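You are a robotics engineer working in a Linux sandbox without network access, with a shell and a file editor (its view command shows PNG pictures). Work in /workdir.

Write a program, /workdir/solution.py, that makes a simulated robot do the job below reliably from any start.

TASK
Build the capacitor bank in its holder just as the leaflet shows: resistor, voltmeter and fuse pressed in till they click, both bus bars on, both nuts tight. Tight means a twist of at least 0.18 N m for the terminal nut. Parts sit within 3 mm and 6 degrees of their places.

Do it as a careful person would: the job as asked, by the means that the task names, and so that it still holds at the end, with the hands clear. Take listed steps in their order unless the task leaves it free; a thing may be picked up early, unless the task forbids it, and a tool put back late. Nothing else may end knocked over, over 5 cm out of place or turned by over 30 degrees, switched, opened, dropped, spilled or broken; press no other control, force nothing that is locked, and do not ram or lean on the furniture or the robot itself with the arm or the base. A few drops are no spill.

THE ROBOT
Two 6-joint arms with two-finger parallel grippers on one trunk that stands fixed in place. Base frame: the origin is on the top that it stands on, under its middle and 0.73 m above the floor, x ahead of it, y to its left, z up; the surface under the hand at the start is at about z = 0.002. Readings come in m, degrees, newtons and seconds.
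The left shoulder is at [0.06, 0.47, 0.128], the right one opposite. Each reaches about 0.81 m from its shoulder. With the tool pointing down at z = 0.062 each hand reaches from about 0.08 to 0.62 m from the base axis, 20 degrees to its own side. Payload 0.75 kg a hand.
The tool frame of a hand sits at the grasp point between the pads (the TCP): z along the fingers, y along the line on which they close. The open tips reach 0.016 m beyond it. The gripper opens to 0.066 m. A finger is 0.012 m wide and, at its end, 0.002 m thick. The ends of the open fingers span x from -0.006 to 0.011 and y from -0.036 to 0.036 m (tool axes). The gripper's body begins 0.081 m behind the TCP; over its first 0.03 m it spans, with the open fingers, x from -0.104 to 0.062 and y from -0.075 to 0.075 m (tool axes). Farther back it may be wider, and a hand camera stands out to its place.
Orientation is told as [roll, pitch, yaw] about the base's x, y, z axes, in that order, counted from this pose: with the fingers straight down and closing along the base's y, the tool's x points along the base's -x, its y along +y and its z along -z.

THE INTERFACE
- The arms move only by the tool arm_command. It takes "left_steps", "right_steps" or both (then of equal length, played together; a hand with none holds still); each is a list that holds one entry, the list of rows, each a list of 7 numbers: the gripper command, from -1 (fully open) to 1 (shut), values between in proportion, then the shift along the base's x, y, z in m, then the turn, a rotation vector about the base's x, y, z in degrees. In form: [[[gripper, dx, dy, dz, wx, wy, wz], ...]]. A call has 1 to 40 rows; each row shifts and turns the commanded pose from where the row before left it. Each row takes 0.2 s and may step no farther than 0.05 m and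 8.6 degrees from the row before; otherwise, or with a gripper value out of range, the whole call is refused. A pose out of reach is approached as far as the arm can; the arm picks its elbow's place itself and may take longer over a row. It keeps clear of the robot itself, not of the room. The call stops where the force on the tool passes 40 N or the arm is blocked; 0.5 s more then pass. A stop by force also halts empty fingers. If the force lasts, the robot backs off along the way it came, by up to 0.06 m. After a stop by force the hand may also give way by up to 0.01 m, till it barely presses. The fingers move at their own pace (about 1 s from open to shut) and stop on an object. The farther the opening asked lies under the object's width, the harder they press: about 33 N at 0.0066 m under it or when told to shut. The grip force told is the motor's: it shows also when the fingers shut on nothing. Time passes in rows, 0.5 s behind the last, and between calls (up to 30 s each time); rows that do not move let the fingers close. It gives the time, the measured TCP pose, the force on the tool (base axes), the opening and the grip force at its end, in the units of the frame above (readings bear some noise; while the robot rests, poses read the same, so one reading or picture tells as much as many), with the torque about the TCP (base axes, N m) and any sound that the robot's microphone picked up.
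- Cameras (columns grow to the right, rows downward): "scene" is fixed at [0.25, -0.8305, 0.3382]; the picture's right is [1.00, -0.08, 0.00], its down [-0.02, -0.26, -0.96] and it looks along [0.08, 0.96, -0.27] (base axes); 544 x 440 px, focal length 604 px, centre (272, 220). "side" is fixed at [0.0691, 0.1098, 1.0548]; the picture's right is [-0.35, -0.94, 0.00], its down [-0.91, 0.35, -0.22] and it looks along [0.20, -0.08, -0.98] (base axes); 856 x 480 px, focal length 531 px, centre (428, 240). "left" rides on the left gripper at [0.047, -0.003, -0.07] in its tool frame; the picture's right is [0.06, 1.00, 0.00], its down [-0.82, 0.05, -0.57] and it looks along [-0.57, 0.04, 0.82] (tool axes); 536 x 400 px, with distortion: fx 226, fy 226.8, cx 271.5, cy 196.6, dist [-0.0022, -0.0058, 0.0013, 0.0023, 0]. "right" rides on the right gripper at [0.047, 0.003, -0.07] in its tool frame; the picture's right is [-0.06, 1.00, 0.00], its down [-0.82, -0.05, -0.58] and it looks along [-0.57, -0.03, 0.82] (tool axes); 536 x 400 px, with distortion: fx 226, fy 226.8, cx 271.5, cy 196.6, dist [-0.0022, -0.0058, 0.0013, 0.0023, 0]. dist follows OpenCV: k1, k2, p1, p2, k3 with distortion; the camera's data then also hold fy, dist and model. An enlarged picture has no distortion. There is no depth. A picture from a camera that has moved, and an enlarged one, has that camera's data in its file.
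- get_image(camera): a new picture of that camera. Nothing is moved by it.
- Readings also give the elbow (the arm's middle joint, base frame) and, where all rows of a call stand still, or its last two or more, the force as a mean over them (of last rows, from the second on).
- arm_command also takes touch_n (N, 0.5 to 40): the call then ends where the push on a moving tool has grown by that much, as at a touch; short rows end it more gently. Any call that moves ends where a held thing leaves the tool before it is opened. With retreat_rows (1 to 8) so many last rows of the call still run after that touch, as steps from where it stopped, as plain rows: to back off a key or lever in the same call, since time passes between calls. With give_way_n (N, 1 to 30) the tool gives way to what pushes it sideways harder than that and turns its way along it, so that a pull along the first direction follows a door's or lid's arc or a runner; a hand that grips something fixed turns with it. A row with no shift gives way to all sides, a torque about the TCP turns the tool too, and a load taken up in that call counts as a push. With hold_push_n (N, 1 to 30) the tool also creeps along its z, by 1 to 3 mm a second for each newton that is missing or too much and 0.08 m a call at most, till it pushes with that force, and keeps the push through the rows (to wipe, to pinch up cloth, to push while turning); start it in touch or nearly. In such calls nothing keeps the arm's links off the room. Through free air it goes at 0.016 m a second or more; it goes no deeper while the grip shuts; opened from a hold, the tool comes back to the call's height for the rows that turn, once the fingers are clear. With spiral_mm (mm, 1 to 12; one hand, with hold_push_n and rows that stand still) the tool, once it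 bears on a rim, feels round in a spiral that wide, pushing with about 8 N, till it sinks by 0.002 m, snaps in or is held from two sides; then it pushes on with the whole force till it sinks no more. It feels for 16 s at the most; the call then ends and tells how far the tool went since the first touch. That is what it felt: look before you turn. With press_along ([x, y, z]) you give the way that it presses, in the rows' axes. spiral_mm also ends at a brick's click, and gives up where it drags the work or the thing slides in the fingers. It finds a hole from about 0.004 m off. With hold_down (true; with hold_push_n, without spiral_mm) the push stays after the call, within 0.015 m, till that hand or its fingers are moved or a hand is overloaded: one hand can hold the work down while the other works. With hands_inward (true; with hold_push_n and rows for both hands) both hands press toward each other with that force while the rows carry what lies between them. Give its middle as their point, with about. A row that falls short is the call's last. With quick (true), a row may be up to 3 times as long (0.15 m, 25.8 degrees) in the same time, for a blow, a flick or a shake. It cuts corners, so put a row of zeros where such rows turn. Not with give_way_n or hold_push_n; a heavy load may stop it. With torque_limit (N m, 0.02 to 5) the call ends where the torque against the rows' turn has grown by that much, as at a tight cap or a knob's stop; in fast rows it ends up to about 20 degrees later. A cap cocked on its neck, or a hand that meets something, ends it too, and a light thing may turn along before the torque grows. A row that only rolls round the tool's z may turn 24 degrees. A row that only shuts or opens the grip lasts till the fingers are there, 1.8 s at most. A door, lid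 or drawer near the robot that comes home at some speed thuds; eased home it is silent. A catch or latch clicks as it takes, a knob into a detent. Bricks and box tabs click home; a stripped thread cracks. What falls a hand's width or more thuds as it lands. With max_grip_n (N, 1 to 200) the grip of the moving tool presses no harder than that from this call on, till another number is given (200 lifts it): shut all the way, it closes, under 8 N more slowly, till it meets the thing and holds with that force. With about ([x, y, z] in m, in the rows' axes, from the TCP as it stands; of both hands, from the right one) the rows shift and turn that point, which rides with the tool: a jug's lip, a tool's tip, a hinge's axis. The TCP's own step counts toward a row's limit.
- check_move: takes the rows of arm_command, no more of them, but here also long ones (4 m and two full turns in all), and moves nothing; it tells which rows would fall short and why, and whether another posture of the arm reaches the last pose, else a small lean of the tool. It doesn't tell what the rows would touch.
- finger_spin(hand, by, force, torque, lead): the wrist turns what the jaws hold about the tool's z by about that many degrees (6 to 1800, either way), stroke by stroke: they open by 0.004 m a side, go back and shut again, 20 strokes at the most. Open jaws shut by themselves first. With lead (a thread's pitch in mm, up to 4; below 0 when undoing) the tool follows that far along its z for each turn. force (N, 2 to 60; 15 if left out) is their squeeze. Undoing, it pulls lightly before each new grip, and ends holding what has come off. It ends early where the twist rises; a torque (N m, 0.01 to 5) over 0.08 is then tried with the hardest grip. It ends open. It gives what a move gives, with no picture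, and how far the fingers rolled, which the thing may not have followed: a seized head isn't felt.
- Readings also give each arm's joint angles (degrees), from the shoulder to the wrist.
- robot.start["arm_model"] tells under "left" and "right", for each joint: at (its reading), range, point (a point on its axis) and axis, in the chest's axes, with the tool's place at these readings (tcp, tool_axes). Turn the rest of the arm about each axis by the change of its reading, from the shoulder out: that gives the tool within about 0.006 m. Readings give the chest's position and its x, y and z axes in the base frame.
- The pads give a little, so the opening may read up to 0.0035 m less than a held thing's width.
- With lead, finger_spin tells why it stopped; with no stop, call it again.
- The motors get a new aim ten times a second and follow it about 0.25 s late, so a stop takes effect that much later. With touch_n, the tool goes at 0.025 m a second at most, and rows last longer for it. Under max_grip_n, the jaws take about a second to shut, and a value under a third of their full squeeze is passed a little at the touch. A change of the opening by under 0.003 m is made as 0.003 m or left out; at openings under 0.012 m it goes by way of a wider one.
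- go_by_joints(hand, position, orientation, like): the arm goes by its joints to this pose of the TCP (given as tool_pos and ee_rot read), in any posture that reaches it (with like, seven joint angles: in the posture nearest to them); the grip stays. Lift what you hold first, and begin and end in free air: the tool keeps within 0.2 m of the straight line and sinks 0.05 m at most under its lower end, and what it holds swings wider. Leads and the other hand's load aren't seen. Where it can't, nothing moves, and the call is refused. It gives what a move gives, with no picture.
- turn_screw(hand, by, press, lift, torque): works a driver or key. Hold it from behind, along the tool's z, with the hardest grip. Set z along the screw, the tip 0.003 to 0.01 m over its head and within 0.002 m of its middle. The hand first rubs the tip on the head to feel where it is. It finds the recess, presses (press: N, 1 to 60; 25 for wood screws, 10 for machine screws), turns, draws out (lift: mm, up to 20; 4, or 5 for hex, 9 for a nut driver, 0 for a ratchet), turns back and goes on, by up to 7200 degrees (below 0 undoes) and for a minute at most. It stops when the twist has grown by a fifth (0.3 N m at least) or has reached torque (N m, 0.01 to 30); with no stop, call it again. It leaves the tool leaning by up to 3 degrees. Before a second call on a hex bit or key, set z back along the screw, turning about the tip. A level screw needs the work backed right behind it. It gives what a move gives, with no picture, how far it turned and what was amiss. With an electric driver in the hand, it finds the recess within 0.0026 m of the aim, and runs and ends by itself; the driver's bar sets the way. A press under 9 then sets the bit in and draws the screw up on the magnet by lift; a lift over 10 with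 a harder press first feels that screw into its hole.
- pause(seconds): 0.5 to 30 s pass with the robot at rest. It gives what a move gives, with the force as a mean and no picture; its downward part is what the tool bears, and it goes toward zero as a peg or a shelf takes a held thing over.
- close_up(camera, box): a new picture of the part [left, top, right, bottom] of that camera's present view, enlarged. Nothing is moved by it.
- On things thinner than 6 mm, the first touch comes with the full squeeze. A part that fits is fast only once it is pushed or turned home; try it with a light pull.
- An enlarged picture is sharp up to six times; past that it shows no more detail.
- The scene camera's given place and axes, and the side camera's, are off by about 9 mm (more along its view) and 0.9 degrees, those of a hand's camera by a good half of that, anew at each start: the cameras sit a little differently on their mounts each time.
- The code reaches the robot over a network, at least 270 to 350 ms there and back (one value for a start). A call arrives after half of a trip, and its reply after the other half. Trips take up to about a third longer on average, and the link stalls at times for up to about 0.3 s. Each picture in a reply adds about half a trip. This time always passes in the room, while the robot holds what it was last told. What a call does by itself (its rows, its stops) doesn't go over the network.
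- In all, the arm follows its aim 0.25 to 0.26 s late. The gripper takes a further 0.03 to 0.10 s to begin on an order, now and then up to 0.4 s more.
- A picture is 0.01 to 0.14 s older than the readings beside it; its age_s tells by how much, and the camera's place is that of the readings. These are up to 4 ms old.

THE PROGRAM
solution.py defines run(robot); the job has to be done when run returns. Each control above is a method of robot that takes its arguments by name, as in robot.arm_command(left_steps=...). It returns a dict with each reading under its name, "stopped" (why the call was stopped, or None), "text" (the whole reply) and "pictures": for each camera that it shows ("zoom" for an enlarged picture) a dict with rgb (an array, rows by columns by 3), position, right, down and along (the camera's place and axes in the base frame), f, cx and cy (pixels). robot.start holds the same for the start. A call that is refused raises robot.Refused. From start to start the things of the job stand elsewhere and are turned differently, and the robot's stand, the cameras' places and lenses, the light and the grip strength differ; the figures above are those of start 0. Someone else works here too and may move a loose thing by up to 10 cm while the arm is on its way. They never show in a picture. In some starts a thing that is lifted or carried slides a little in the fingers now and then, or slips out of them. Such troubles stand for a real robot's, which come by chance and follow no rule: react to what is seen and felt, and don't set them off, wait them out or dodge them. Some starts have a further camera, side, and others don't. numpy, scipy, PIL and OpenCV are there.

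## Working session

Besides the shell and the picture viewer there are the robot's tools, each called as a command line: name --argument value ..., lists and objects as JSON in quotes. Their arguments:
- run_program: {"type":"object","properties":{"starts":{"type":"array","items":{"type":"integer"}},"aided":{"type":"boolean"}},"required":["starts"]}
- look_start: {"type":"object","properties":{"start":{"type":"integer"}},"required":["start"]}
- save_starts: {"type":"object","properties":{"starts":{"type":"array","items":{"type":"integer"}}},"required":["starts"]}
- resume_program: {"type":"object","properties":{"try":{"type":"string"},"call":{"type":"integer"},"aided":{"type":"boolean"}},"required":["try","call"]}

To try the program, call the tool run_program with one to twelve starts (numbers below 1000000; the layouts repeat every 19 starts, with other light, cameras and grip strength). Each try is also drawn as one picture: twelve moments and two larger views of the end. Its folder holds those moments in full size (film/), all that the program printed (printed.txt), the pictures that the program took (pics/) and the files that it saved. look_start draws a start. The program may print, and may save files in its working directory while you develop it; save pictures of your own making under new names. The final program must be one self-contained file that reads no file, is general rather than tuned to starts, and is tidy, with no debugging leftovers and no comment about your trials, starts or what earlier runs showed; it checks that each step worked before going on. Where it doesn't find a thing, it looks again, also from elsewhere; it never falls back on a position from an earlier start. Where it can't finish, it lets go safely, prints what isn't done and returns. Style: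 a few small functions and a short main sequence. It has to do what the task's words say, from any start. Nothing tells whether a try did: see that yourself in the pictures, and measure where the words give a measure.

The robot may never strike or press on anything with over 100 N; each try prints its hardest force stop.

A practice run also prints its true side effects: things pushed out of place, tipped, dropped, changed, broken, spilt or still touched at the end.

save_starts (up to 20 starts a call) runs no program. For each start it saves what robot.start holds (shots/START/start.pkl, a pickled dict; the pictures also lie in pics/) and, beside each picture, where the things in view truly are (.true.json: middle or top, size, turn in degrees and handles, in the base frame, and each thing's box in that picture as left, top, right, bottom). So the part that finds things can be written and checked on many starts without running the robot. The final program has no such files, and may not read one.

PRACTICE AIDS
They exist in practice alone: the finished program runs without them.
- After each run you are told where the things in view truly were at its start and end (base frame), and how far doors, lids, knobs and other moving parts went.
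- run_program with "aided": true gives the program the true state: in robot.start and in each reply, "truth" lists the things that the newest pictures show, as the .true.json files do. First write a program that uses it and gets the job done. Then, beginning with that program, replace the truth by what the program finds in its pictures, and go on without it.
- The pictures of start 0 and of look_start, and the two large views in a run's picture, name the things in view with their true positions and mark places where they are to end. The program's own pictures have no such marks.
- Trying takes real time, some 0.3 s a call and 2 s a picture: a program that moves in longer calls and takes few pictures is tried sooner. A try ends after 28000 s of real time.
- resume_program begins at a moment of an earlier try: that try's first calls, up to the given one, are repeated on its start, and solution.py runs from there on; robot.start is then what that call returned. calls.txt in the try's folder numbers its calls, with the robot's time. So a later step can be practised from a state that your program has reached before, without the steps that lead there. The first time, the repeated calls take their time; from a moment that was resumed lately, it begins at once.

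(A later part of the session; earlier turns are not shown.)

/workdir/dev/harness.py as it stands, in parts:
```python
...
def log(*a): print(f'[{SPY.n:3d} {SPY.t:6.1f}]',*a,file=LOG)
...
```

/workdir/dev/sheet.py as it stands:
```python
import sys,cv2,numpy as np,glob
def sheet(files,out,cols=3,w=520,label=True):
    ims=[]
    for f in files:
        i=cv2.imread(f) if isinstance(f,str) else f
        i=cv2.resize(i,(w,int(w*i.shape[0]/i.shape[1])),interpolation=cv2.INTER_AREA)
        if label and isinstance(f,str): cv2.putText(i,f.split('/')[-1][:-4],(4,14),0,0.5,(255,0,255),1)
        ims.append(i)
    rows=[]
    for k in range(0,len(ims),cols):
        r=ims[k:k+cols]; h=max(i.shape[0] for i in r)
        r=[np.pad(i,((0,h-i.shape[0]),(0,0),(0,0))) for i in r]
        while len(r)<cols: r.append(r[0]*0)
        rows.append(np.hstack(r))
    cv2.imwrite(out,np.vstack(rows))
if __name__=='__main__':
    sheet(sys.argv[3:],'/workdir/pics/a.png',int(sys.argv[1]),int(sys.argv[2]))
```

```bash
cd /workdir; for d in runs/028_*; do echo "== $d"; grep -h -E "TROUBLE|INDUCED SL|EXAMINE can|MOVE can.*None" $d/log.txt | awk '{n=substr($0,2,4)+0; if(n>110)print}' | sed -e 's/array//g; s/  */ /g' | cut -c1-170 | grep -v '> NO$'; done
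```

```text
== runs/028_start140
[380 744.6] INDUCED SLIDE
[385 754.0] TROUBLE Trouble('induced drop') hand [258.3 91.7 192. ] opening 0.0 truth (([337., 126., 42.]), [(26.0, 126)])
[465 916.8] TROUBLE Trouble('induced drop') hand [420.8 379.4 159.8] opening 0.0 truth (([348., 255., 20.]), [(-179.0, 90)])
[472 933.1] EXAMINE can [348.4 255. 21.8] -> [341.4 254.3 20.6] 90 [ 0.9 0.5 -0. ] (([348., 255., 20.]), [(-179.0, 90)])
[474 936.4] EXAMINE can [341.4 254.3 20.6] -> [341.5 253.9 20.4] 90 [ 0.9 0.5 -0. ] (([348., 255., 20.]), [(-179.0, 90)])
[533 1064.3] MOVE can cost 4.5 left lean -40>50 width 40 from [341.5 253.9 20.4] to [223.5 102.6 1. ] place None
[561 1125.6] EXAMINE can [226. 99.4 37. ] -> [226.8 100.2 37.7] 32 [-0. 0. 1.] (([234., 100., 37.]), [(32.0, 0)])
== runs/028_start141
[275 545.6] TROUBLE Trouble('induced drop') hand [407.7 254.4 161.2] opening 0.0 truth (([413., 264., 37.]), [(118.0, 0)])
[282 559.6] EXAMINE can [412.8 266.2 36.3] -> [410.9 265.2 39.8] 118 [-0. -0. 1.] (([413., 264., 37.]), [(118.0, 0)])
[328 639.6] TROUBLE Trouble('induced drop') hand [407.2 109.6 164.9] opening 0.0 truth (([369., 141., 45.]), [(-90.0, 0)])
[335 655.9] EXAMINE can [436.7 64.4 36.4] -> [435.1 65.7 39.2] 154 [-0. -0. 1.] (([436., 65., 37.]), [(155.0, 0)])
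[337 664.7] TROUBLE Lost('the can is not where it was') hand [464.4 85.4 127.6] opening 0.056 truth (([436., 65., 37.]), [(155.0, 0)])
[343 678.5] EXAMINE can [493.2 -24.5 19.6] -> [482.5 -20.9 20.7] 175 [ 0.8 0.6 -0. ] (([481., -23., 20.]), [(-96.0, 90)])
[345 682.3] EXAMINE can [482.5 -20.9 20.7] -> [482.3 -20.3 20.7] 175 [ 0.7 0.7 -0. ] (([481., -23., 20.]), [(-96.0, 90)])
[378 738.5] MOVE can cost 4.3 right lean 41>-50 width 40 from [482.3 -20.3 20.7] to [ 247.6 -138.5 1. ] place None
[407 795.4] EXAMINE can [ 245.7 -139.3 36.5] -> [ 245.7 -139.8 36.4] -61 [0. 0. 1.] (([ 245., -140., 37.]), [(-61.0, 0)])
== runs/028_start142
[214 471.8] TROUBLE Lost('the fuse is not where it was') hand [469.3 -73. 73.7] opening 0.0329 truth (([ 470., -133., 11.]), [(164.0, 90)])
[362 769.4] TROUBLE Trouble('induced drop') hand [395.8 218.8 166.5] opening 0.0 truth (([402., 217., 37.]), [(-19.0, 0)])
[369 787.8] EXAMINE can [394. 218.2 36.3] -> [393.8 219.3 37.2] -18 [-0. 0. 1.] (([402., 217., 37.]), [(-19.0, 0)])
[383 815.9] TROUBLE Trouble('induced drop') hand [360.3 93.9 187.2] opening 0.0 truth (([146., 192., 35.]), [(-110.0, 0)])
[390 838.5] EXAMINE can [455.5 232.5 20.7] -> [454.9 231.3 21.4] 50 [-0.8 0.6 0. ] (([463., 229., 20.]), [(139.0, 90)])
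[392 841.7] EXAMINE can [454.9 231.3 21.4] -> [454.5 231.6 21.1] 50 [-0.8 0.6 0. ] (([463., 229., 20.]), [(139.0, 90)])
[394 855.0] TROUBLE Lost('the can is not where it was') hand [384.8 219.7 123.8] opening 0.0554 truth (([463., 229., 20.]), [(139.0, 90)])
[400 871.0] EXAMINE can [311.5 189.6 21.4] -> [311.8 189.9 25.2] 50 [-0.5 -0.9 0. ] (([321., 189., 20.]), [(140.0, 90)])
[402 874.9] EXAMINE can [311.8 189.9 25.2] -> [311.5 190.3 25.4] 50 [-0.5 -0.9 0. ] (([321., 189., 20.]), [(140.0, 90)])
[436 944.8] MOVE can cost 6.0 left lean -11>-11 width 40 from [454.5 231.6 21.1] to [115.7 108.6 21. ] place None
[467 1016.1] EXAMINE can [150. 98.1 17.4] -> [150.4 100. 16.9] -9 [-0.9 0.5 0. ] (([157., 99., 18.]), [(80.0, 90)])
[469 1020.4] EXAMINE can [150.4 100. 16.9] -> [150.4 100.2 16.5] -9 [-0.9 0.5 -0. ] (([157., 99., 18.]), [(80.0, 90)])
[469 1020.4] MOVE can cost 3.9 left lean 50>-40 width 40 from [150.4 100.2 16.5] to [ 228. -100. 1.] place None
[492 1081.6] TROUBLE Lost('the can is not where it was') hand [241.1 -77. 72.6] opening 0.0499 truth (([241., -81., 37.]), [(-83.0, 0)])
[499 1102.3] EXAMINE can [236.5 -79.2 36.6] -> [236.9 -80.6 37.7] -81 [-0. -0. 1.] (([241., -81., 37.]), [(-83.0, 0)])
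[532 1158.9] MOVE can cost 25.3 left lean 50>-40 width 40 from [311.5 190.3 25.4] to [235. -3. 1.] place None
[566 1225.0] EXAMINE can [235.2 -2. 37.6] -> [232. -4.8 37.1] -79 [-0. -0. 1.] (([238., -5., 37.]), [(-80.0, 0)])
== runs/028_start143
[320 621.8] TROUBLE Trouble('induced drop') hand [344.4 108.4 166.5] opening 0.0 truth (([330., 267., 37.]), [(-60.0, 0)])
[327 641.1] EXAMINE can [101.7 174.3 19.6] -> [102.5 185.6 16.4] 88 [ 0.7 0.7 -0. ] (([104., 186., 18.]), [(179.0, 90)])
[329 648.1] EXAMINE can [102.5 185.6 16.4] -> [103.7 186.8 22.1] 89 [ 0.8 -0.6 -0. ] (([104., 186., 18.]), [(179.0, 90)])
[411 789.1] TROUBLE Trouble('induced drop') hand [120.5 330.4 131.8] opening 0.0 truth (([125., 329., 35.]), [(14.0, 0)])
[418 806.5] EXAMINE can [124.4 329.5 36.3] -> [124.1 330.7 34.4] 13 [ 0. -0. 1.] (([125., 329., 35.]), [(14.0, 0)])
[469 887.1] MOVE can cost 6.8 left lean 14>14 width 40 from [103.7 186.8 22.1] to [120.2 80.9 21.4] place None
[497 937.5] EXAMINE can [148.9 99.4 21.7] -> [148.9 98.6 17.2] 29 [ 0.8 0.7 -0. ] (([151., 98., 18.]), [(119.0, 90)])
[499 941.1] EXAMINE can [148.9 98.6 17.2] -> [148.7 98.9 17.2] 28 [ 0.8 0.7 -0. ] (([151., 98., 18.]), [(119.0, 90)])
[499 941.1] MOVE can cost 4.0 left lean 50>-40 width 40 from [148.7 98.9 17.2] to [227.6 138.5 1. ] place None
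[525 988.4] EXAMINE can [225.9 139.9 37.9] -> [225. 140.8 36.2] -121 [ 0. -0. 1.] (([227., 139., 37.]), [(-120.0, 0)])
[537 1010.6] INDUCED SLIDE
== runs/028_start144
[417 755.4] MOVE can cost 2.8 left lean -30>-30 width 40 from [92.4 93.8 34.8] to [ 233.5 -112.6 1. ] place None
== runs/028_start145
[296 598.7] TROUBLE Trouble('induced drop') hand [304. 152.7 162. ] opening 0.0 truth (([369., 87., 45.]), [(-90.0, 0)])
[304 623.3] EXAMINE can [ 82.9 207.3 19.6] -> [ 82.9 208. 16.3] -14 [-0.8 0.6 -0. ] (([ 94., 208., 18.]), [(75.0, 90)])
[306 627.6] EXAMINE can [ 82.9 208. 16.3] -> [ 83. 208.1 16.4] -14 [-0.8 0.6 0. ] (([ 94., 208., 18.]), [(75.0, 90)])
[321 664.2] TROUBLE Trouble('induced drop') hand [380.9 216.1 160.8] opening 0.0 truth (([384., 274., 37.]), [(-127.0, 0)])
[328 681.9] EXAMINE can [372.9 274.4 36.4] -> [372.6 273.9 38.8] -124 [-0. 0. 1.] (([384., 274., 37.]), [(-127.0, 0)])
[442 858.0] TROUBLE Trouble('the can does not go into its place') hand [362. 135. 77.2] opening 0.0387 truth (([ 94., 208., 18.]), [(75.0, 90)])
[467 902.7] EXAMINE can [266.7 400.8 36.3] -> [265.1 400.2 39.1] -1 [0. 0. 1.] (([277., 400., 37.]), [(0.0, 0)])
[500 958.1] MOVE can cost 5.3 left lean -40>50 width 40 from [ 83. 208.1 16.4] to [238. 10. 1.] place None
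[528 1012.5] EXAMINE can [234.9 9.9 37. ] -> [235.2 10.7 37.5] -89 [-0. -0. 1.] (([245., 11., 37.]), [(-89.0, 0)])
[540 1039.6] INDUCED SLIDE
== runs/028_start146
[260 510.8] INDUCED SLIDE
[329 619.0] TROUBLE Trouble('induced drop') hand [328.2 262.4 167.7] opening 0.0 truth (([288., 357., 37.]), [(-16.0, 0)])
[336 639.0] EXAMINE can [223.9 158.9 21.4] -> [222.7 170.4 20. ] 102 [0.9 0.5 0. ] (([230., 168., 20.]), [(-169.0, 90)])
[338 642.3] EXAMINE can [222.7 170.4 20. ] -> [222.5 170.6 20.2] 102 [0.9 0.5 0. ] (([230., 168., 20.]), [(-169.0, 90)])
[374 698.7] MOVE can cost 6.9 left lean 0>0 width 40 from [222.5 170.6 20.2] to [216.7 75.6 21. ] place None
[402 744.7] EXAMINE can [225. 109.3 20. ] -> [224.8 110.1 19.6] 73 [0.9 0.5 0. ] (([232., 109., 20.]), [(162.0, 90)])
[404 748.0] EXAMINE can [224.8 110.1 19.6] -> [224.8 109.9 19.7] 73 [0.9 0.5 0. ] (([232., 109., 20.]), [(162.0, 90)])
[404 748.0] MOVE can cost 5.2 left lean -30>60 width 40 from [224.8 109.9 19.7] to [150. -97. 1.] place None
[418 778.2] TROUBLE Trouble('induced drop') hand [229.4 121. 121.6] opening 0.0 truth (([217., 103., 19.]), [(164.0, 90)])
[425 799.7] EXAMINE can [207.5 93.5 20.7] -> [210.8 104.5 18.5] 75 [0.7 0.8 0. ] (([217., 103., 19.]), [(164.0, 90)])
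[427 802.8] EXAMINE can [210.8 104.5 18.5] -> [210.9 104.9 18.2] 75 [0.7 0.8 0. ] (([217., 103., 19.]), [(164.0, 90)])
[427 802.8] MOVE can cost 5.2 left lean 41>-50 width 40 from [210.9 104.9 18.2] to [150. -97. 1.] place None
[439 826.6] TROUBLE Trouble('the left hand was stopped on its way') hand [215.7 94.8 149.6] opening 0.0 truth (([199., 157., 24.]), [(99.0, 89)])
[446 845.7] EXAMINE can [191.4 157.4 20.3] -> [190. 156.3 23.6] -173 [-0.9 -0.5 0. ] (([199., 157., 24.]), [(99.0, 89)])
[448 849.0] EXAMINE can [190. 156.3 23.6] -> [190. 156.5 23.6] -173 [-0.9 -0.5 0. ] (([199., 157., 24.]), [(99.0, 89)])
[448 849.0] MOVE can cost 6.7 left lean -1>-1 width 40 from [190. 156.5 23.6] to [189.7 98.3 21. ] place None
[458 873.4] TROUBLE Trouble('the left hand was stopped on its way') hand [184.1 155.8 58.5] opening 0.0 truth (([197., 158., 24.]), [(98.0, 89)])
[465 893.6] EXAMINE can [188.5 162.6 22.2] -> [187. 162.1 23.5] -173 [-0.9 -0.3 0. ] (([196., 163., 24.]), [(100.0, 89)])
[467 896.8] EXAMINE can [187. 162.1 23.5] -> [187.1 162.3 23.3] -173 [-0.9 -0.3 0. ] (([196., 163., 24.]), [(100.0, 89)])
[467 896.8] MOVE can cost 6.7 left lean 5>5 width 40 from [187.1 162.3 23.3] to [151.1 169.9 21. ] place None
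[495 946.3] EXAMINE can [168. 136.9 23.9] -> [173.5 139.5 22.5] -51 [ 0.3 -0.9 0. ] (([176., 136., 23.]), [(-144.0, 90)])
[497 949.5] EXAMINE can [173.5 139.5 22.5] -> [173.4 139.3 22.1] -51 [ 0.3 -0.9 0. ] (([176., 136., 23.]), [(-144.0, 90)])
[497 949.5] MOVE can cost 4.5 left lean -37>50 width 40 from [173.4 139.3 22.1] to [222.4 108.5 1. ] place None
[524 999.3] EXAMINE can [225.4 112. 36.7] -> [221.9 113.3 37. ] -142 [-0. -0. 1.] (([230., 113., 37.]), [(-142.0, 0)])
== runs/028_start147
[293 618.9] INDUCED SLIDE
[362 732.0] TROUBLE Trouble('induced drop') hand [176.1 150.7 149.5] opening 0.0 truth (([174., 250., 19.]), [(-120.0, 90)])
[369 748.0] EXAMINE can [170.1 236.5 20.9] -> [165.5 248.8 19.3] 150 [-1. -0.2 0. ] (([174., 250., 19.]), [(-120.0, 90)])
[371 751.4] EXAMINE can [165.5 248.8 19.3] -> [165.9 248.7 19.6] 150 [-1. -0.2 0. ] (([174., 250., 19.]), [(-120.0, 90)])
[385 784.8] TROUBLE Trouble('induced drop') hand [357. 64.3 174.9] opening 0.0 truth (([174., 250., 19.]), [(-120.0, 90)])
[392 800.2] EXAMINE can [ 388.1 -191. 22.1] -> [ 391. -184.5 21.2] -52 [ 0.9 0.5 -0. ] (([ 402., -183., 20.]), [(38.0, 90)])
[394 804.6] EXAMINE can [ 391. -184.5 21.2] -> [ 391. -184.3 21.6] -52 [ 0.9 0.5 -0. ] (([ 402., -183., 20.]), [(38.0, 90)])
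[394 804.6] MOVE can cost 6.8 left lean 14>14 width 40 from [165.9 248.7 19.6] to [135.1 132.1 21. ] place None
[423 868.5] EXAMINE can [150.6 98.8 19.3] -> [154.9 101. 21.5] -61 [ 0.5 -0.9 0. ] (([159., 100., 19.]), [(29.0, 90)])
[425 871.9] EXAMINE can [154.9 101. 21.5] -> [151. 98.9 19.9] -61 [-0.9 -0.4 0. ] (([159., 100., 19.]), [(29.0, 90)])
[425 871.9] MOVE can cost 4.0 right lean -40>50 width 40 from [151. 98.9 19.9] to [ 262.4 -141.5 1. ] place None
[454 938.5] EXAMINE can [ 266.4 -139.6 37.4] -> [ 265.9 -139.3 37.4] 148 [ 0. -0. 1.] (([ 274., -136., 37.]), [(147.0, 0)])
[488 999.1] MOVE can cost 20.9 right lean 51>-40 width 40 from [ 391. -184.3 21.6] to [ 266.5 -137.4 1. ] place None
[516 1050.0] EXAMINE can [ 266. -140.1 37.1] -> [ 265.9 -140.6 37.6] -40 [-0. -0. 1.] (([ 274., -138., 37.]), [(-40.0, 0)])
== runs/028_start148
[265 558.0] TROUBLE Trouble('induced drop') hand [ 379.2 -119.6 160.2] opening 0.0 truth (([ 502., -125., 24.]), [(-75.0, 90)])
[274 581.4] EXAMINE can [ 504.4 -129.1 20.5] -> [ 501.2 -125.1 23.8] 16 [ 0.7 -0.8 -0. ] (([ 502., -125., 24.]), [(-75.0, 90)])
[276 584.9] EXAMINE can [ 501.2 -125.1 23.8] -> [ 501.2 -124.8 23.7] 16 [ 0.8 -0.6 -0. ] (([ 502., -125., 24.]), [(-75.0, 90)])
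[291 623.8] TROUBLE Trouble('induced drop') hand [372.4 39.1 158.6] opening 0.0 truth (([448., 101., 25.]), [(-56.0, 90)])
[300 642.1] EXAMINE can [448.4 100.3 24.8] -> [447.2 101.3 26. ] 34 [ 0.2 -1. -0. ] (([448., 101., 25.]), [(-56.0, 90)])
[302 646.0] EXAMINE can [447.2 101.3 26. ] -> [446.9 101.6 25.5] 34 [ 0.2 -1. -0. ] (([448., 101., 25.]), [(-56.0, 90)])
[369 782.1] MOVE can cost 5.7 left lean 3>3 width 40 from [446.9 101.6 25.5] to [206.2 119.6 21. ] place None
[398 839.6] EXAMINE can [236.5 137.9 23.8] -> [236.3 136.9 24. ] 34 [ 0.2 -1. 0. ] (([238., 138., 25.]), [(-56.0, 90)])
[400 842.9] EXAMINE can [236.3 136.9 24. ] -> [236. 136.5 24.2] 34 [ 0.2 -1. 0. ] (([238., 138., 25.]), [(-56.0, 90)])
[400 842.9] MOVE can cost 3.9 left lean -40>50 width 40 from [236. 136.5 24.2] to [ 233.5 -102.6 1. ] place None
[429 907.6] EXAMINE can [ 236.4 -101.5 35.6] -> [ 236.5 -101.5 34.7] 151 [-0. -0. 1.] (([ 236., -100., 37.]), [(151.0, 0)])
[461 968.3] MOVE can cost 11.1 right lean 5>5 width 40 from [ 501.2 -124.8 23.7] to [208.1 -77.1 22. ] place None
[490 1023.0] EXAMINE can [235.6 -99.1 23.3] -> [234.8 -98.1 22.7] -45 [ 0.7 -0.7 -0. ] (([236., -99., 24.]), [(-135.0, 90)])
[492 1026.5] EXAMINE can [234.8 -98.1 22.7] -> [234.9 -98.4 22.7] -45 [ 0.7 -0.7 0. ] (([236., -99., 24.]), [(-135.0, 90)])
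[492 1026.5] MOVE can cost 4.0 right lean 40>-50 width 40 from [234.9 -98.4 22.7] to [235. -97. 1.] place None
[519 1078.3] EXAMINE can [235.4 -98.4 37. ] -> [235.8 -98.4 36.6] -2 [-0. 0. 1.] (([237., -98., 37.]), [(-2.0, 0)])
== runs/028_start149
[291 599.6] TROUBLE Trouble('induced drop') hand [410.6 206.4 161.2] opening 0.0 truth (([456., 424., 35.]), [(-91.0, 0)])
[312 649.6] EXAMINE can [520.8 354.1 20.7] -> [530.7 350.8 17.5] -123 [0.7 0.7 0. ] (([531., 345., 19.]), [(-30.0, 88)])
[314 654.1] EXAMINE can [530.7 350.8 17.5] -> [530.5 351.2 17.1] -122 [0.7 0.7 0. ] (([531., 345., 19.]), [(-30.0, 88)])
[406 820.6] TROUBLE Trouble('induced drop') hand [256.9 74.3 171. ] opening 0.0 truth (([238., 35., 22.]), [(123.0, 90)])
[413 840.2] EXAMINE can [237.8 40.2 23.6] -> [237.9 39. 23.6] -147 [-0.9 -0.5 -0. ] (([238., 35., 22.]), [(123.0, 90)])
[415 843.8] EXAMINE can [237.9 39. 23.6] -> [237.6 38.9 23.5] -147 [-0.9 -0.5 0. ] (([238., 35., 22.]), [(123.0, 90)])
[415 843.8] MOVE can cost 5.8 right lean 0>0 width 40 from [237.6 38.9 23.5] to [ 204.8 -101.7 21. ] place None
[444 910.1] EXAMINE can [ 235.7 -118.4 22.9] -> [ 235.9 -119.2 22.2] -26 [-1. -0.2 0. ] (([ 233., -122., 22.]), [(-118.0, 90)])
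[446 913.5] EXAMINE can [ 235.9 -119.2 22.2] -> [ 235.6 -119.4 22.4] -26 [-1. -0.2 -0. ] (([ 233., -122., 22.]), [(-118.0, 90)])
[446 913.5] MOVE can cost 4.0 right lean 40>-50 width 40 from [ 235.6 -119.4 22.4] to [ 233.5 -112.6 1. ] place None
[473 969.1] EXAMINE can [ 235.1 -109.4 37.3] -> [ 235.2 -109.3 36.8] 149 [-0. -0. 1.] (([ 233., -112., 37.]), [(149.0, 0)])
[507 1032.9] MOVE can cost 5.9 left lean 4>4 width 40 from [530.5 351.2 17.1] to [204. 17.1 21.2] place None
[534 1088.2] EXAMINE can [236.1 -2.3 19.6] -> [235.2 -3.5 25.6] -33 [ 0.3 -0.9 0. ] (([236., -7., 20.]), [(57.0, 90)])
[536 1091.6] EXAMINE can [235.2 -3.5 25.6] -> [235.7 -3.5 25.5] -33 [ 0.3 -0.9 0. ] (([236., -7., 20.]), [(57.0, 90)])
[536 1091.6] MOVE can cost 4.1 right lean 40>-50 width 40 from [235.7 -3.5 25.5] to [233.5 2.6 1. ] place None
[564 1152.0] EXAMINE can [234. 0.5 37.4] -> [230.5 2.9 37.5] -81 [-0. -0. 1.] (([229., 0., 37.]), [(-83.0, 0)])
== runs/028_start150
[206 436.3] TROUBLE Trouble("something is in the hand's way") hand [436.2 -53.7 29.5] opening 0.0328 truth (([449., -58., 11.]), [(146.0, 90)])
[312 641.1] TROUBLE Trouble('induced drop') hand [462.4 218.9 131.1] opening 0.0 truth (([455., 232., 37.]), [(141.0, 0)])
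[319 655.6] EXAMINE can [459.1 226.3 36.3] -> [458.9 226.1 36.7] 140 [-0. 0. 1.] (([455., 232., 37.]), [(141.0, 0)])
[481 896.3] INDUCED SLIDE
== runs/028_start151
[286 590.1] TROUBLE Trouble('induced drop') hand [464.4 197.8 139. ] opening 0.0 truth (([451., 197., 37.]), [(-14.0, 0)])
[293 607.0] EXAMINE can [448.7 193.3 36.3] -> [448.3 195.2 37.2] -15 [-0. -0. 1.] (([451., 197., 37.]), [(-14.0, 0)])
[307 629.8] TROUBLE Trouble('induced drop') hand [453.7 196.7 128.9] opening 0.0 truth (([447., 197., 37.]), [(-24.0, 0)])
[314 644.2] EXAMINE can [445.7 193.7 36.3] -> [445.1 195.3 36.9] -25 [-0. -0. 1.] (([447., 197., 37.]), [(-24.0, 0)])
[377 739.2] INDUCED SLIDE
[454 857.3] MOVE can cost 3.0 left lean -30>-30 width 40 from [100.1 78. 33.8] to [ 227.6 -141.5 1. ] place None
```

```bash
cd /workdir; cat > dev/show.sh <<'E'
#!/bin/bash
awk -v a=$2 -v b=$3 '{n=substr($0,2,index($0," ")>2?4:3)+0; if(n>=a&&n<=b)print}' /workdir/runs/$1/log.txt | grep -v 'stops so far' | sed -e 's/array//g; s/  */ /g' | cut -c1-${4:-170}; echo
E
chmod +x dev/show.sh; dev/show.sh 028_start150 190 222; dev/show.sh 028_start146 258 280 | grep -v trim;  dev/show.sh 028_start145 340 445 | grep -v 'trim\|fit '
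```

```text
[190 396.3] TRUTH voltmeter [314. 60. 23.] -90.0 1
[190 396.3] trim miss [0.3 0.3 0.3] max 0.5 rot [ 0.4 0.1 -0.1] z 11.0 lag [ 0.7 2.7 13.9] F [4.2 7.7 4.2] short -0.4
[191 397.7] trim miss [0.4 0.4 4.8] max 0.7 rot [ 0.7 0.1 -0.1] z 10.6 lag [0.4 2.4 9.8] F [ 4.7 7.5 12. ] short 4.0
[192 399.2] trim miss [0.4 0.5 4.8] max 0.7 rot [ 1.1 0.1 -0.1] z 10.3 lag [0.2 1.9 5.7] F [ 3.5 5.6 12. ] short 4.0
[193 400.6] trim miss [0.4 0.5 4.9] max 0.7 rot [ 1.3 0.1 -0.2] z 10.1 lag [-0.1 1.4 1.6] F [ 1.8 2.8 15.5] short 4.1
[194 402.1] * arm_command None heard: snap
[194 402.1] trim miss [0.3 0.7 4. ] max 0.8 rot [ 2.2 -0.5 -0.4] z 8.8 lag [-0.5 0.9 -1.5] F [ 2. 1.4 17.3] short 3.2
[195 403.1] pushed True [ 0.8 -0.4]
[196 404.6] opening 36 -> 35.6 force 0.1 tool moved [-0.1 -0.1 -0. 0. -0.1 0.3]
[197 406.6] RESULT [0. 0. 0. 0. 0. 0.] (([314., 60., 22.]), [(-90.0, 0)]) goal [315.9 55.3 22.3]
[197 406.6] CHECKPOINT fuse call 197
[197 406.6] MOVE fuse cost 9.7 right lean -39>50 width 18 from [449.6 -64.6 12.2] to [235. 40. 1.] place None
[199 426.7] fit look_at fuse share 0.80 moved [-2. 1.1 -0.1 0.1 1.8 0.1] at [463.9 -72.3 13.1]
[201 428.9] fit look_at fuse share 0.84 moved [ 0.5 -0.7 0. 0.5 1. 0.1] at [463.6 -72.8 12.4]
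[204 433.8] trim miss [0.9 2.3 4.1] max 2.5 rot [-0.1 -0. -0. ] z 16.1 lag [ 1.5 1.3 10.3] F [ 5.9 11.1 9.1] short 3.5
[205 435.1] trim miss [-0. 1.3 4. ] max 1.4 rot [ 0.6 -0.5 -0.5] z 15.9 lag [1.6 0.5 6.8] F [1.8 2.1 8.5] short 3.4
[206 436.3] trim miss [0.2 1.3 4.3] max 1.4 rot [ 0.5 -0.7 -0.5] z 16.2 lag [ 1.4 -0.8 3.2] F [ 4.5 8.9 12.7] short 3.7
[206 436.3] TROUBLE Trouble("something is in the hand's way") hand [436.2 -53.7 29.5] opening 0.0328 truth (([449., -58., 11.]), [(146.0, 90)])
[206 436.3] CHECKPOINT fuse call 206
[206 436.3] MOVE fuse cost 11.2 right lean 0>0 width 18 from [450.1 -64.1 12.2] to [235.8 76. 10. ] place None
[208 454.9] fit look_at fuse share 0.84 moved [ 0.2 -0. 0.8 -0. -0.4 0.1] at [462.8 -72.5 12.4]
[210 457.2] fit look_at fuse share 0.88 moved [-0.3 -0. 0. 0.1 0.2 -0.1] at [462.9 -72.3 12.4]
[213 462.5] trim miss [ 1.1 -0.9 2.9] max 1.4 rot [-0.2 0.1 -0.3] z 9.1 lag [ 2.5 3.9 14.7] F [ 0.4 -0.4 0.7] short 2.3
[214 463.8] trim miss [1.2 1.3 2. ] max 1.8 rot [ 0.3 0. -0.3] z 8.2 lag [ 1.5 2.5 13.2] F [4.5 4.9 3.2] short 1.5
[215 465.1] trim miss [-0.5 -0.5 -2.1] max 0.7 rot [0. 0.4 0.1] z 4.2 lag [ 2.2 3.2 15.6] F [7.2 7.8 2.2] short -2.4
[216 466.4] trim miss [-0.6 -0.5 -1.2] max 0.8 rot [0. 0.4 0.1] z 4.1 lag [ 2.7 3.5 16.6] F [-5. -4.9 -0.1] short -1.1
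[217 467.7] trim miss [-0.6 -0.6 -1.1] max 0.8 rot [0. 0.4 0.1] z 4.2 lag [ 3.2 4. 17.6] F [-5.7 -6.5 -1. ] short -0.9
[218 469.0] trim miss [-0.3 -0.2 1. ] max 0.3 rot [0. 0.4 0. ] z 6.3 lag [ 3.4 4. 16.5] F [-11.1 -10.6 -1.1] short 1.1
[219 470.7] TRUTH fuse cartridge [449. -58. 11.] 100.0 90
[219 470.7] opening 0 -> 16.4 force 33.5 tool moved [-0. 0.1 -0.2 -0. -0. 0. ]
[220 472.6] TRUTH fuse cartridge [448. -59. 29.] 71.0 90
[221 472.6] fit check_hold fuse share 0.92 moved [-0.2 0.3 -0.1 2.5 0.8 0.1] at [461.8 -73.6 30.1]
[221 472.6] held [ 0.3 -0. 0.7 0.1 -2.8 -0.8] 0.0164
[222 478.5] TRUTH launcher base [260. 680. 38.] -90.0 0

[258 507.8] opening 46 -> 45.9 force 0.1 tool moved [ 0.1 -0.1 -0. -0. 0.1 0.1]
[260 510.8] TRUTH can capacitor [410. 349. 38.] 173.0 0
[260 510.8] opening 0 -> 38.9 force 29.2 tool moved [-0.5 0. -0.5 -0.1 -0.1 -0. ]
[260 510.8] INDUCED SLIDE
[262 512.6] fit check_hold can share 0.97 moved [ -0.6 2. -13.9 0.4 0.1 -0.3] at [398. 348.6 25.9]
[262 512.6] held [-1.2 -0. 14.1 0. -0.4 0.3] 0.0389
[264 517.9] fit check_hold can share 0.89 moved [-0.3 0. -0.1 0. 0.3 0.9] at [363.6 88.4 109. ]
[264 517.9] held [-1.2 0.1 14.3 -0.3 -0.5 -0.9] 0.0389
[267 522.0] fit check_hold can share 0.93 moved [-0.2 0.6 -4. 0.6 0.2 3.8] at [365.9 86.6 34.1]
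[267 522.0] held [-1.3 0.2 18.2 -0. -1.1 -3.8] 0.0387
[268 522.0] fit place_seen holder share 0.88 moved [ 0.4 -0.2 0.2 0.1 0. 0.2] at [364.5 61.4 10.2]
[272 528.6] TRUTH can capacitor [369. 88. 59.] -89.0 2
[274 531.2] TRUTH can capacitor [370. 86. 56.] -89.0 1
[275 532.7] TRUTH can capacitor [370. 86. 52.] -89.0 1
[276 534.1] TRUTH can capacitor [369. 87. 48.] -89.0 1
[278 537.0] TRUTH can capacitor [369. 87. 45.] -89.0 0
[279 538.0] pushed False [0.4 0.1]
[280 539.4] opening 50 -> 49.6 force 0.0 tool moved [ 0. 0.1 1.1 -0.1 -0. 0.1]

[341 713.0] held [-0.3 0.1 0.6 0.3 0.2 0.3] 0.0389
[344 717.0] held [-0.3 0.1 0.7 0.2 0.2 0.3] 0.0389
[350 724.9] TRUTH can capacitor [369. 33. 57.] -90.0 1
[351 726.4] TRUTH can capacitor [369. 32. 53.] -90.0 1
[352 727.9] TRUTH can capacitor [369. 33. 49.] -90.0 1
[353 729.4] TRUTH can capacitor [369. 33. 45.] -90.0 1
[356 733.4] pushed False [0.6 0.4]
[357 734.8] opening 50 -> 49.9 force 0.0 tool moved [-0.2 0.1 0. 0. -0.1 -0. ]
[360 739.0] INTO can [ 0.8 -0.8 0.1 -1. -0.5 0.2] foot 0.7 (([369., 33., 45.]), [(-90.0, 0)])
[360 739.0] RESULT [ 0.6 0.3 -0.2 0.3 -0.1 0. ] (([369., 33., 45.]), [(-90.0, 0)]) goal [359.2 33.5 45.3]
[360 739.0] CHECKPOINT can call 360
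[360 739.0] MOVE can cost 1.1 left lean -10>-10 width 40 from [268. 403.5 38.8] to [361.6 141.5 10. ] place 0
[365 755.2] TRUTH launcher base [260. 680. 38.] -90.0 0
[369 761.0] opening 0 -> 38.9 force 32.9 tool moved [ 0.4 0.4 0.5 0. -0.1 -0. ]
[370 762.9] TRUTH can capacitor [276. 402. 58.] 1.0 0
[371 762.9] held [-0.7 -0.3 1.9 -1.1 -0.2 3.7] 0.0387
[373 768.3] held [-1.2 0.1 5.3 0.1 0.4 0.4] 0.0387
[376 772.3] held [-1.2 0. 5.3 0.1 0.4 0.3] 0.0387
[382 780.4] TRUTH can capacitor [370. 140. 58.] -98.0 1
[385 784.3] pushed False [ 1.7 11.8]
[388 787.8] held [-1.3 0.1 5.4 -0.1 0.3 0.5] 0.0387
[396 798.7] pushed False [ 1.4 11.6]
[399 802.1] held [-1.3 0.1 5.2 0.3 0.2 0.8] 0.0387
[408 814.2] pushed False [ 2.6 13.1]
[411 817.4] held [-2. 0.3 5.3 0.6 -0.2 0.8] 0.0387
[417 825.5] TRUTH can capacitor [368. 142. 58.] -97.0 4
[420 829.7] pushed False [ 2.8 12.4]
[423 832.8] held [-2.2 0.2 5.4 0.3 0.3 1.9] 0.0387
[431 843.8] pushed False [ 1.6 12.2]
[434 846.9] held [-2.4 0.2 5.6 0.3 0.7 1.9] 0.0387
[442 858.0] pushed False [ 2. 11.9]
[442 858.0] TROUBLE Trouble('the can does not go into its place') hand [362. 135. 77.2] opening 0.0387 truth (([ 94., 208., 18.]), [(75.0, 90)])
```

```bash
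cd /workdir; dev/show.sh 028_start140 385 400; ls runs/028_start140/fits | grep -E '^(38[5-9]|39|40)' | grep jpg | tr '\n' ' '; grep "EXAMINE can" runs/028_start140/log.txt | tail -22 | cut -c1-80; python3 dev/sheet.py 2 700 runs/028_start140/film/*end* 
```

```text
[385 754.0] opening 0 -> 0.0 force 23.3 tool moved [-0.4 -0.7 -0.5 0. -0.1 -0.2]
[385 754.0] INDUCED DROP can 0.71 [258.3 91.7 192. ]
[385 754.0] TROUBLE Trouble('induced drop') hand [258.3 91.7 192. ] opening 0.0 truth (([337., 126., 42.]), [(26.0, 126)])
[386 756.0] CHECKPOINT find call 386
[390 765.7] GLIMPSES can 

[ 62  160.9] EXAMINE can [425.8 318.   37.6] -> [426.5 317.2  37.1] 116 [0. 0. 1
[ 64  164.1] EXAMINE can [460.1 206.2  37.7] -> [459.7 204.3  38.1] 101 [-0. -0.
[ 66  167.7] EXAMINE can [403.4 417.9  34.4] -> [403.7 417.   33.1] 160 [0. 0. 1
[ 97  242.0] EXAMINE can [192.2 173.5  37.1] -> [189.7 174.2  36.8] 108 [-0.  -0
[472  933.1] EXAMINE can [348.4 255.   21.8] -> [341.4 254.3  20.6] 90 [ 0.9  0.
[474  936.4] EXAMINE can [341.4 254.3  20.6] -> [341.5 253.9  20.4] 90 [ 0.9  0.
[508 1010.2] EXAMINE can [571.  190.7  19.4] -> NO
[561 1125.6] EXAMINE can [226.   99.4  37. ] -> [226.8 100.2  37.7] 32 [-0.  0. 
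[599 1206.1] EXAMINE can [573.1 190.6  19.3] -> NO
[696 1398.6] EXAMINE can [570.3 191.1  20.2] -> NO
[756 1532.0] EXAMINE can [572.7 198.1  19.8] -> NO[ WARN:0@0.008] global loadsave.cpp:275 findDecoder imread_('runs/028_start140/film/*end*'): can't open/read file: check file path/integrity
Traceback (most recent call last):
  File "/workdir/dev/sheet.py", line 17, in <module>
    sheet(sys.argv[3:],'/workdir/pics/a.png',int(sys.argv[1]),int(sys.argv[2]))
    ~~~~~^^^^^^^^^^^^^^^^^^^^^^^^^^^^^^^^^^^^^^^^^^^^^^^^^^^^^^^^^^^^^^^^^^^^^^
  File "/workdir/dev/sheet.py", line 6, in sheet
    i=cv2.resize(i,(w,int(w*i.shape[0]/i.shape[1])),interpolation=cv2.INTER_AREA)
                            ^^^^^^^
AttributeError: 'NoneType' object has no attribute 'shape'
```

```bash
cd /workdir; ls; ls src dev; wc -l src/*; cat dev/build.py
```

```text
bak
dev
pics
runs
shots
solution.py
src
start0
survey.py
dev:
HH.pkl
P.pkl
PP.pkl
__pycache__
b0.py
b1.py
b2.py
b3.py
build.py
c1.py
c2.py
c3.py
c4.py
c5.py
calib.py
coarse.py
core.py
data.py
dims.py
dims2.py
drops.py
drops2.py
ed.py
f1.py
f2.py
fing.py
fits.py
fr.py
harness.py
hcal.pkl
hcal.py
hcal2.py
hold.py
kin.pkl
kin0.py
kin1.pkl
kin1.py
kin2.py
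kinlib.py
l2.py
lay.py
m1.py
m2.py
obs.pkl
p1.py
p10.py
p11.py
p12.py
p13.py
p14.py
p15.py
p16.py
p2.py
p3.py
p4.py
p5.py
p6.py
p7.py
p8.py
p9.py
parts.pkl
parts.py
pl.py
pl2.py
pobs.pkl
q1.py
q2.py
raw.py
resume.txt
sheet.py
show.sh
sv.py
t_a.py
t_b.py
t_c.py
t_ctl.py
t_full.py
t_hand.py
t_n.py
t_n2.py
t_n3.py
t_noise.py
t_survey.py
t_twist.py
truthpose.py
v.py
vp.py
x.py

src:
s0_geometry.py
s1_shapes.py
s2_fit.py
s3_kinematics.py
s4_arm.py
s5_calibration.py
s6_bench.py
s7_planner.py
s8_finder.py
s9_handling.py
sa_assembly.py
   74 src/s0_geometry.py
  119 src/s1_shapes.py
  200 src/s2_fit.py
   43 src/s3_kinematics.py
  166 src/s4_arm.py
  122 src/s5_calibration.py
  211 src/s6_bench.py
   75 src/s7_planner.py
  255 src/s8_finder.py
  164 src/s9_handling.py
  179 src/sa_assembly.py
 1608 total
import glob,sys
s=''.join(open(f).read() for f in sorted(glob.glob('/workdir/src/s*_*.py')))
for f in sys.argv[1:]: s+='\n\n'+open('/workdir/dev/'+f).read()
open('/workdir/solution.py','w').write(s); compile(s,'s','exec'); print(len(s.splitlines()),'lines')
```

```bash
cd /workdir; cat src/sa_assembly.py
```

```text
# ---------------------------------------------------------------- fitting the parts into the holder

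CLICKING = ("resistor", "voltmeter", "fuse")
NUDGES = np.array([(0, 0, 0), (0, 0, 0), (1.5, 0, 0), (-1.5, 0, 0), (0, 1.5, 0), (0, -1.5, 0)]) * MM
STROKE = 155
TWIST_SEATED, TWIST_ENOUGH, TWIST_SOUGHT = 0.12, 0.24, 0.29


def line_up(bench, move):
    """Hover over the place and look at the part and the holder; returns where the place is seen."""
    arm, part = move.arm, move.part
    come_down(arm, move.goal @ inv(part.held), carry(part.held, part.kind.foot), part.kind.entry + 0.015)
    check_hold(move)
    slid = twist(part.held @ move.grasp)
    if norm(slid[3:]) > (4 if part.kind.name == "nut" else 20) * DEG:
        raise Trouble(f"the {part.kind.name} has turned in the fingers")
    view = arm.view(carry(move.goal, lattice((-0.07, -0.07, 0), (0.07, 0.07, 0), 1)))
    others = bench.scene(part)[1:] + [arm.fingers(), (part.kind.shape, arm.tool @ part.held)]
    return place_seen(bench, view, move.goal, others)


def press(move, goal):
    """Push the held part straight down into this place; returns whether it went in."""
    arm, kind = move.arm, move.part.kind
    target, points = goal @ inv(move.part.held), carry(move.part.held, kind.foot)
    if kind.name in CLICKING:
        return push(arm, target, points, 0.032, 0.005)
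    push(arm, target, points, 0.007, 0.005)
    return arm.miss(target, points)[1] < (kind.entry + MM if kind.name == "nut" else 0.004)


def insert(bench, move):
    """Bring the gripped part into its place, a little to one side or the other if it catches; returns that place."""
    arm, part, kind = move.arm, move.part, move.part.kind
    below = raised(levelled(part.pose), move.goal[2, 3] - part.pose[2, 3])
    if bench.entered_place(part) == move.place and press(move, below):
        return below
    bring(bench, move)
    for nudge in NUDGES:
        goal = pose(nudge) @ line_up(bench, move)
        close_in(arm, goal @ inv(part.held), carry(part.held, kind.foot), kind.entry + 0.002, 0.8 * MM)
        if press(move, goal):
            return goal
    raise Trouble(f"the {kind.name} does not go into its place")


def grip_again(move, goal):
    """Let the nut go, roll the hand back and take the nut anew."""
    arm = move.arm
    arm.relax()
    arm.set_opening(move.width + 0.01)
    arm.roll(-STROKE, 22)
    yaw = heading((inv(goal) @ arm.tool @ inv(move.grasp))[:, 0])
    close_in(arm, goal @ spin("z", yaw) @ move.grasp, TIPS, 0.002, 2 * MM)
    grip(move)


def wring(arm):
    """Turn on by degrees till the twist is reached or the fingers begin to slide off.

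    Returns the least twist once the slack is taken up, and the greatest.
    """
    start, twists = arm.tool[:2, 3], []
    for _ in range(9):
        arm.roll(arm.joints[5] + 4, 2, rest=3)
        twists.append(arm.reply[arm.name + "_moment"][2])
        if twists[-1] >= TWIST_SOUGHT or norm(arm.tool[:2, 3] - start) > 2 * MM:
            break
    return min(twists[1:] or twists), max(twists)


def screw_on(move, goal):
    """Run the nut down its stud, stroke by stroke, till it has borne the twist in three grips."""
    arm, proofs, seated = move.arm, 0, False
    move.part.pose, move.part.held = goal, None
    for _ in range(26):
        if seated:
            least, greatest = wring(arm)
            seated = least > TWIST_SEATED
            proofs = proofs + (greatest > TWIST_ENOUGH) if seated else 0
            if proofs == 3:
                return arm.relax()
        else:
            arm.roll(STROKE, 10, torque_limit=TWIST_SEATED)
            seated = bool(arm.reply["stopped"])
        grip_again(move, goal)
    raise Trouble("the nut does not get tight")


def fit_in(bench, move):
    """Put the part into its place, and see that it stays there."""
    arm, kind, clicks = move.arm, move.part.kind, move.arm.clicks
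    take(bench, move)
    goal = insert(bench, move)
    if kind.name == "nut":
        screw_on(move, goal)
    let_go(move)
    part = move.part
    if kind.name not in CLICKING:
        bench.forget(part)
        part = look_into(bench, kind, move.goal)
        if part is None:
            raise Lost(f"the {kind.name} is not seen in its place")
    if arm.clicks <= clicks if kind.name in CLICKING else carry(inv(move.goal) @ part.pose, kind.foot)[:, 2].max() > 0.0045:
        raise Trouble(f"the {kind.name} does not sit in its place")
    part.pose, part.place = move.goal, move.place


def put_aside(bench, move):
    """Set the part down at a stop on its way, and see how it stands there."""
    part, has_fallen = move.part, bench.is_upset and not move.part.is_upright
    take(bench, move)
    bring(bench, move)
    set_down(move, move.goal)
    look_at(move.arm, bench, part)
    if has_fallen:
        bench.forget(part)
        identify(bench, part.kind, part.pose)


def recover(bench, move, is_lost):
    """After a trouble, put back what is still held, let go, and note what is no longer known."""
    part = move.part
    bench.mishaps += [part.pose @ move.grasp, move.goal @ move.grasp]
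    is_lost = is_lost or part.held is not None
    with contextlib.suppress(Trouble):
        if is_holding(move):
            put_back(bench, move)
    with contextlib.suppress(Trouble):
        if move.arm.grip > 0.99:
            let_go(move)
    if is_lost:
        bench.is_upset |= part.is_touched
        bench.forget(part)


def install(bench, kind):
    """Fill one place of this kind, trying anew after each trouble; what lies on the holder is taken first."""
    to_fill, misses = len(bench.free_places(kind)), 0
    for _ in range(16):
        if bench.lost is not None or not bench.loose(kind):
            with contextlib.suppress(Trouble):
                find_parts(bench)
        moves = [move for move in (plan(bench, part) for part in bench.loose(kind)) if move.cost < np.inf]
        if not moves and misses:
            raise Trouble(f"no {kind.name} is found within reach")
        if not moves:
            bench.is_upset, misses = True, 1
            continue
        move = min(moves, key=lambda m: (-bench.floor(m.part.middle), m.cost))
        try:
            move.part.is_touched = False
            (put_aside if move.place is None else fit_in)(bench, move)
        except Trouble as trouble:
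            print("trying again:", trouble)
            recover(bench, move, isinstance(trouble, Lost))
        if len(bench.free_places(kind)) < to_fill:
            return
    raise Trouble(f"the {kind.name} could not be fitted")


def run(robot):
    arms = [Arm(robot, name) for name in ("left", "right")]
    to_do = [kind for kind in KINDS.values() for _ in kind.places]
    try:
        for arm in arms:
            park(arm)
        bench = Bench(arms, calibrate(arms))
        while to_do:
            install(bench, to_do[0])
            to_do.pop(0)
        print("The capacitor bank is built.")
    except Trouble as trouble:
        print(f"Stopped, as {trouble}. Not fitted:", ", ".join(kind.name for kind in to_do))
    for arm in arms:
        with contextlib.suppress(Trouble):
            park(arm)
```

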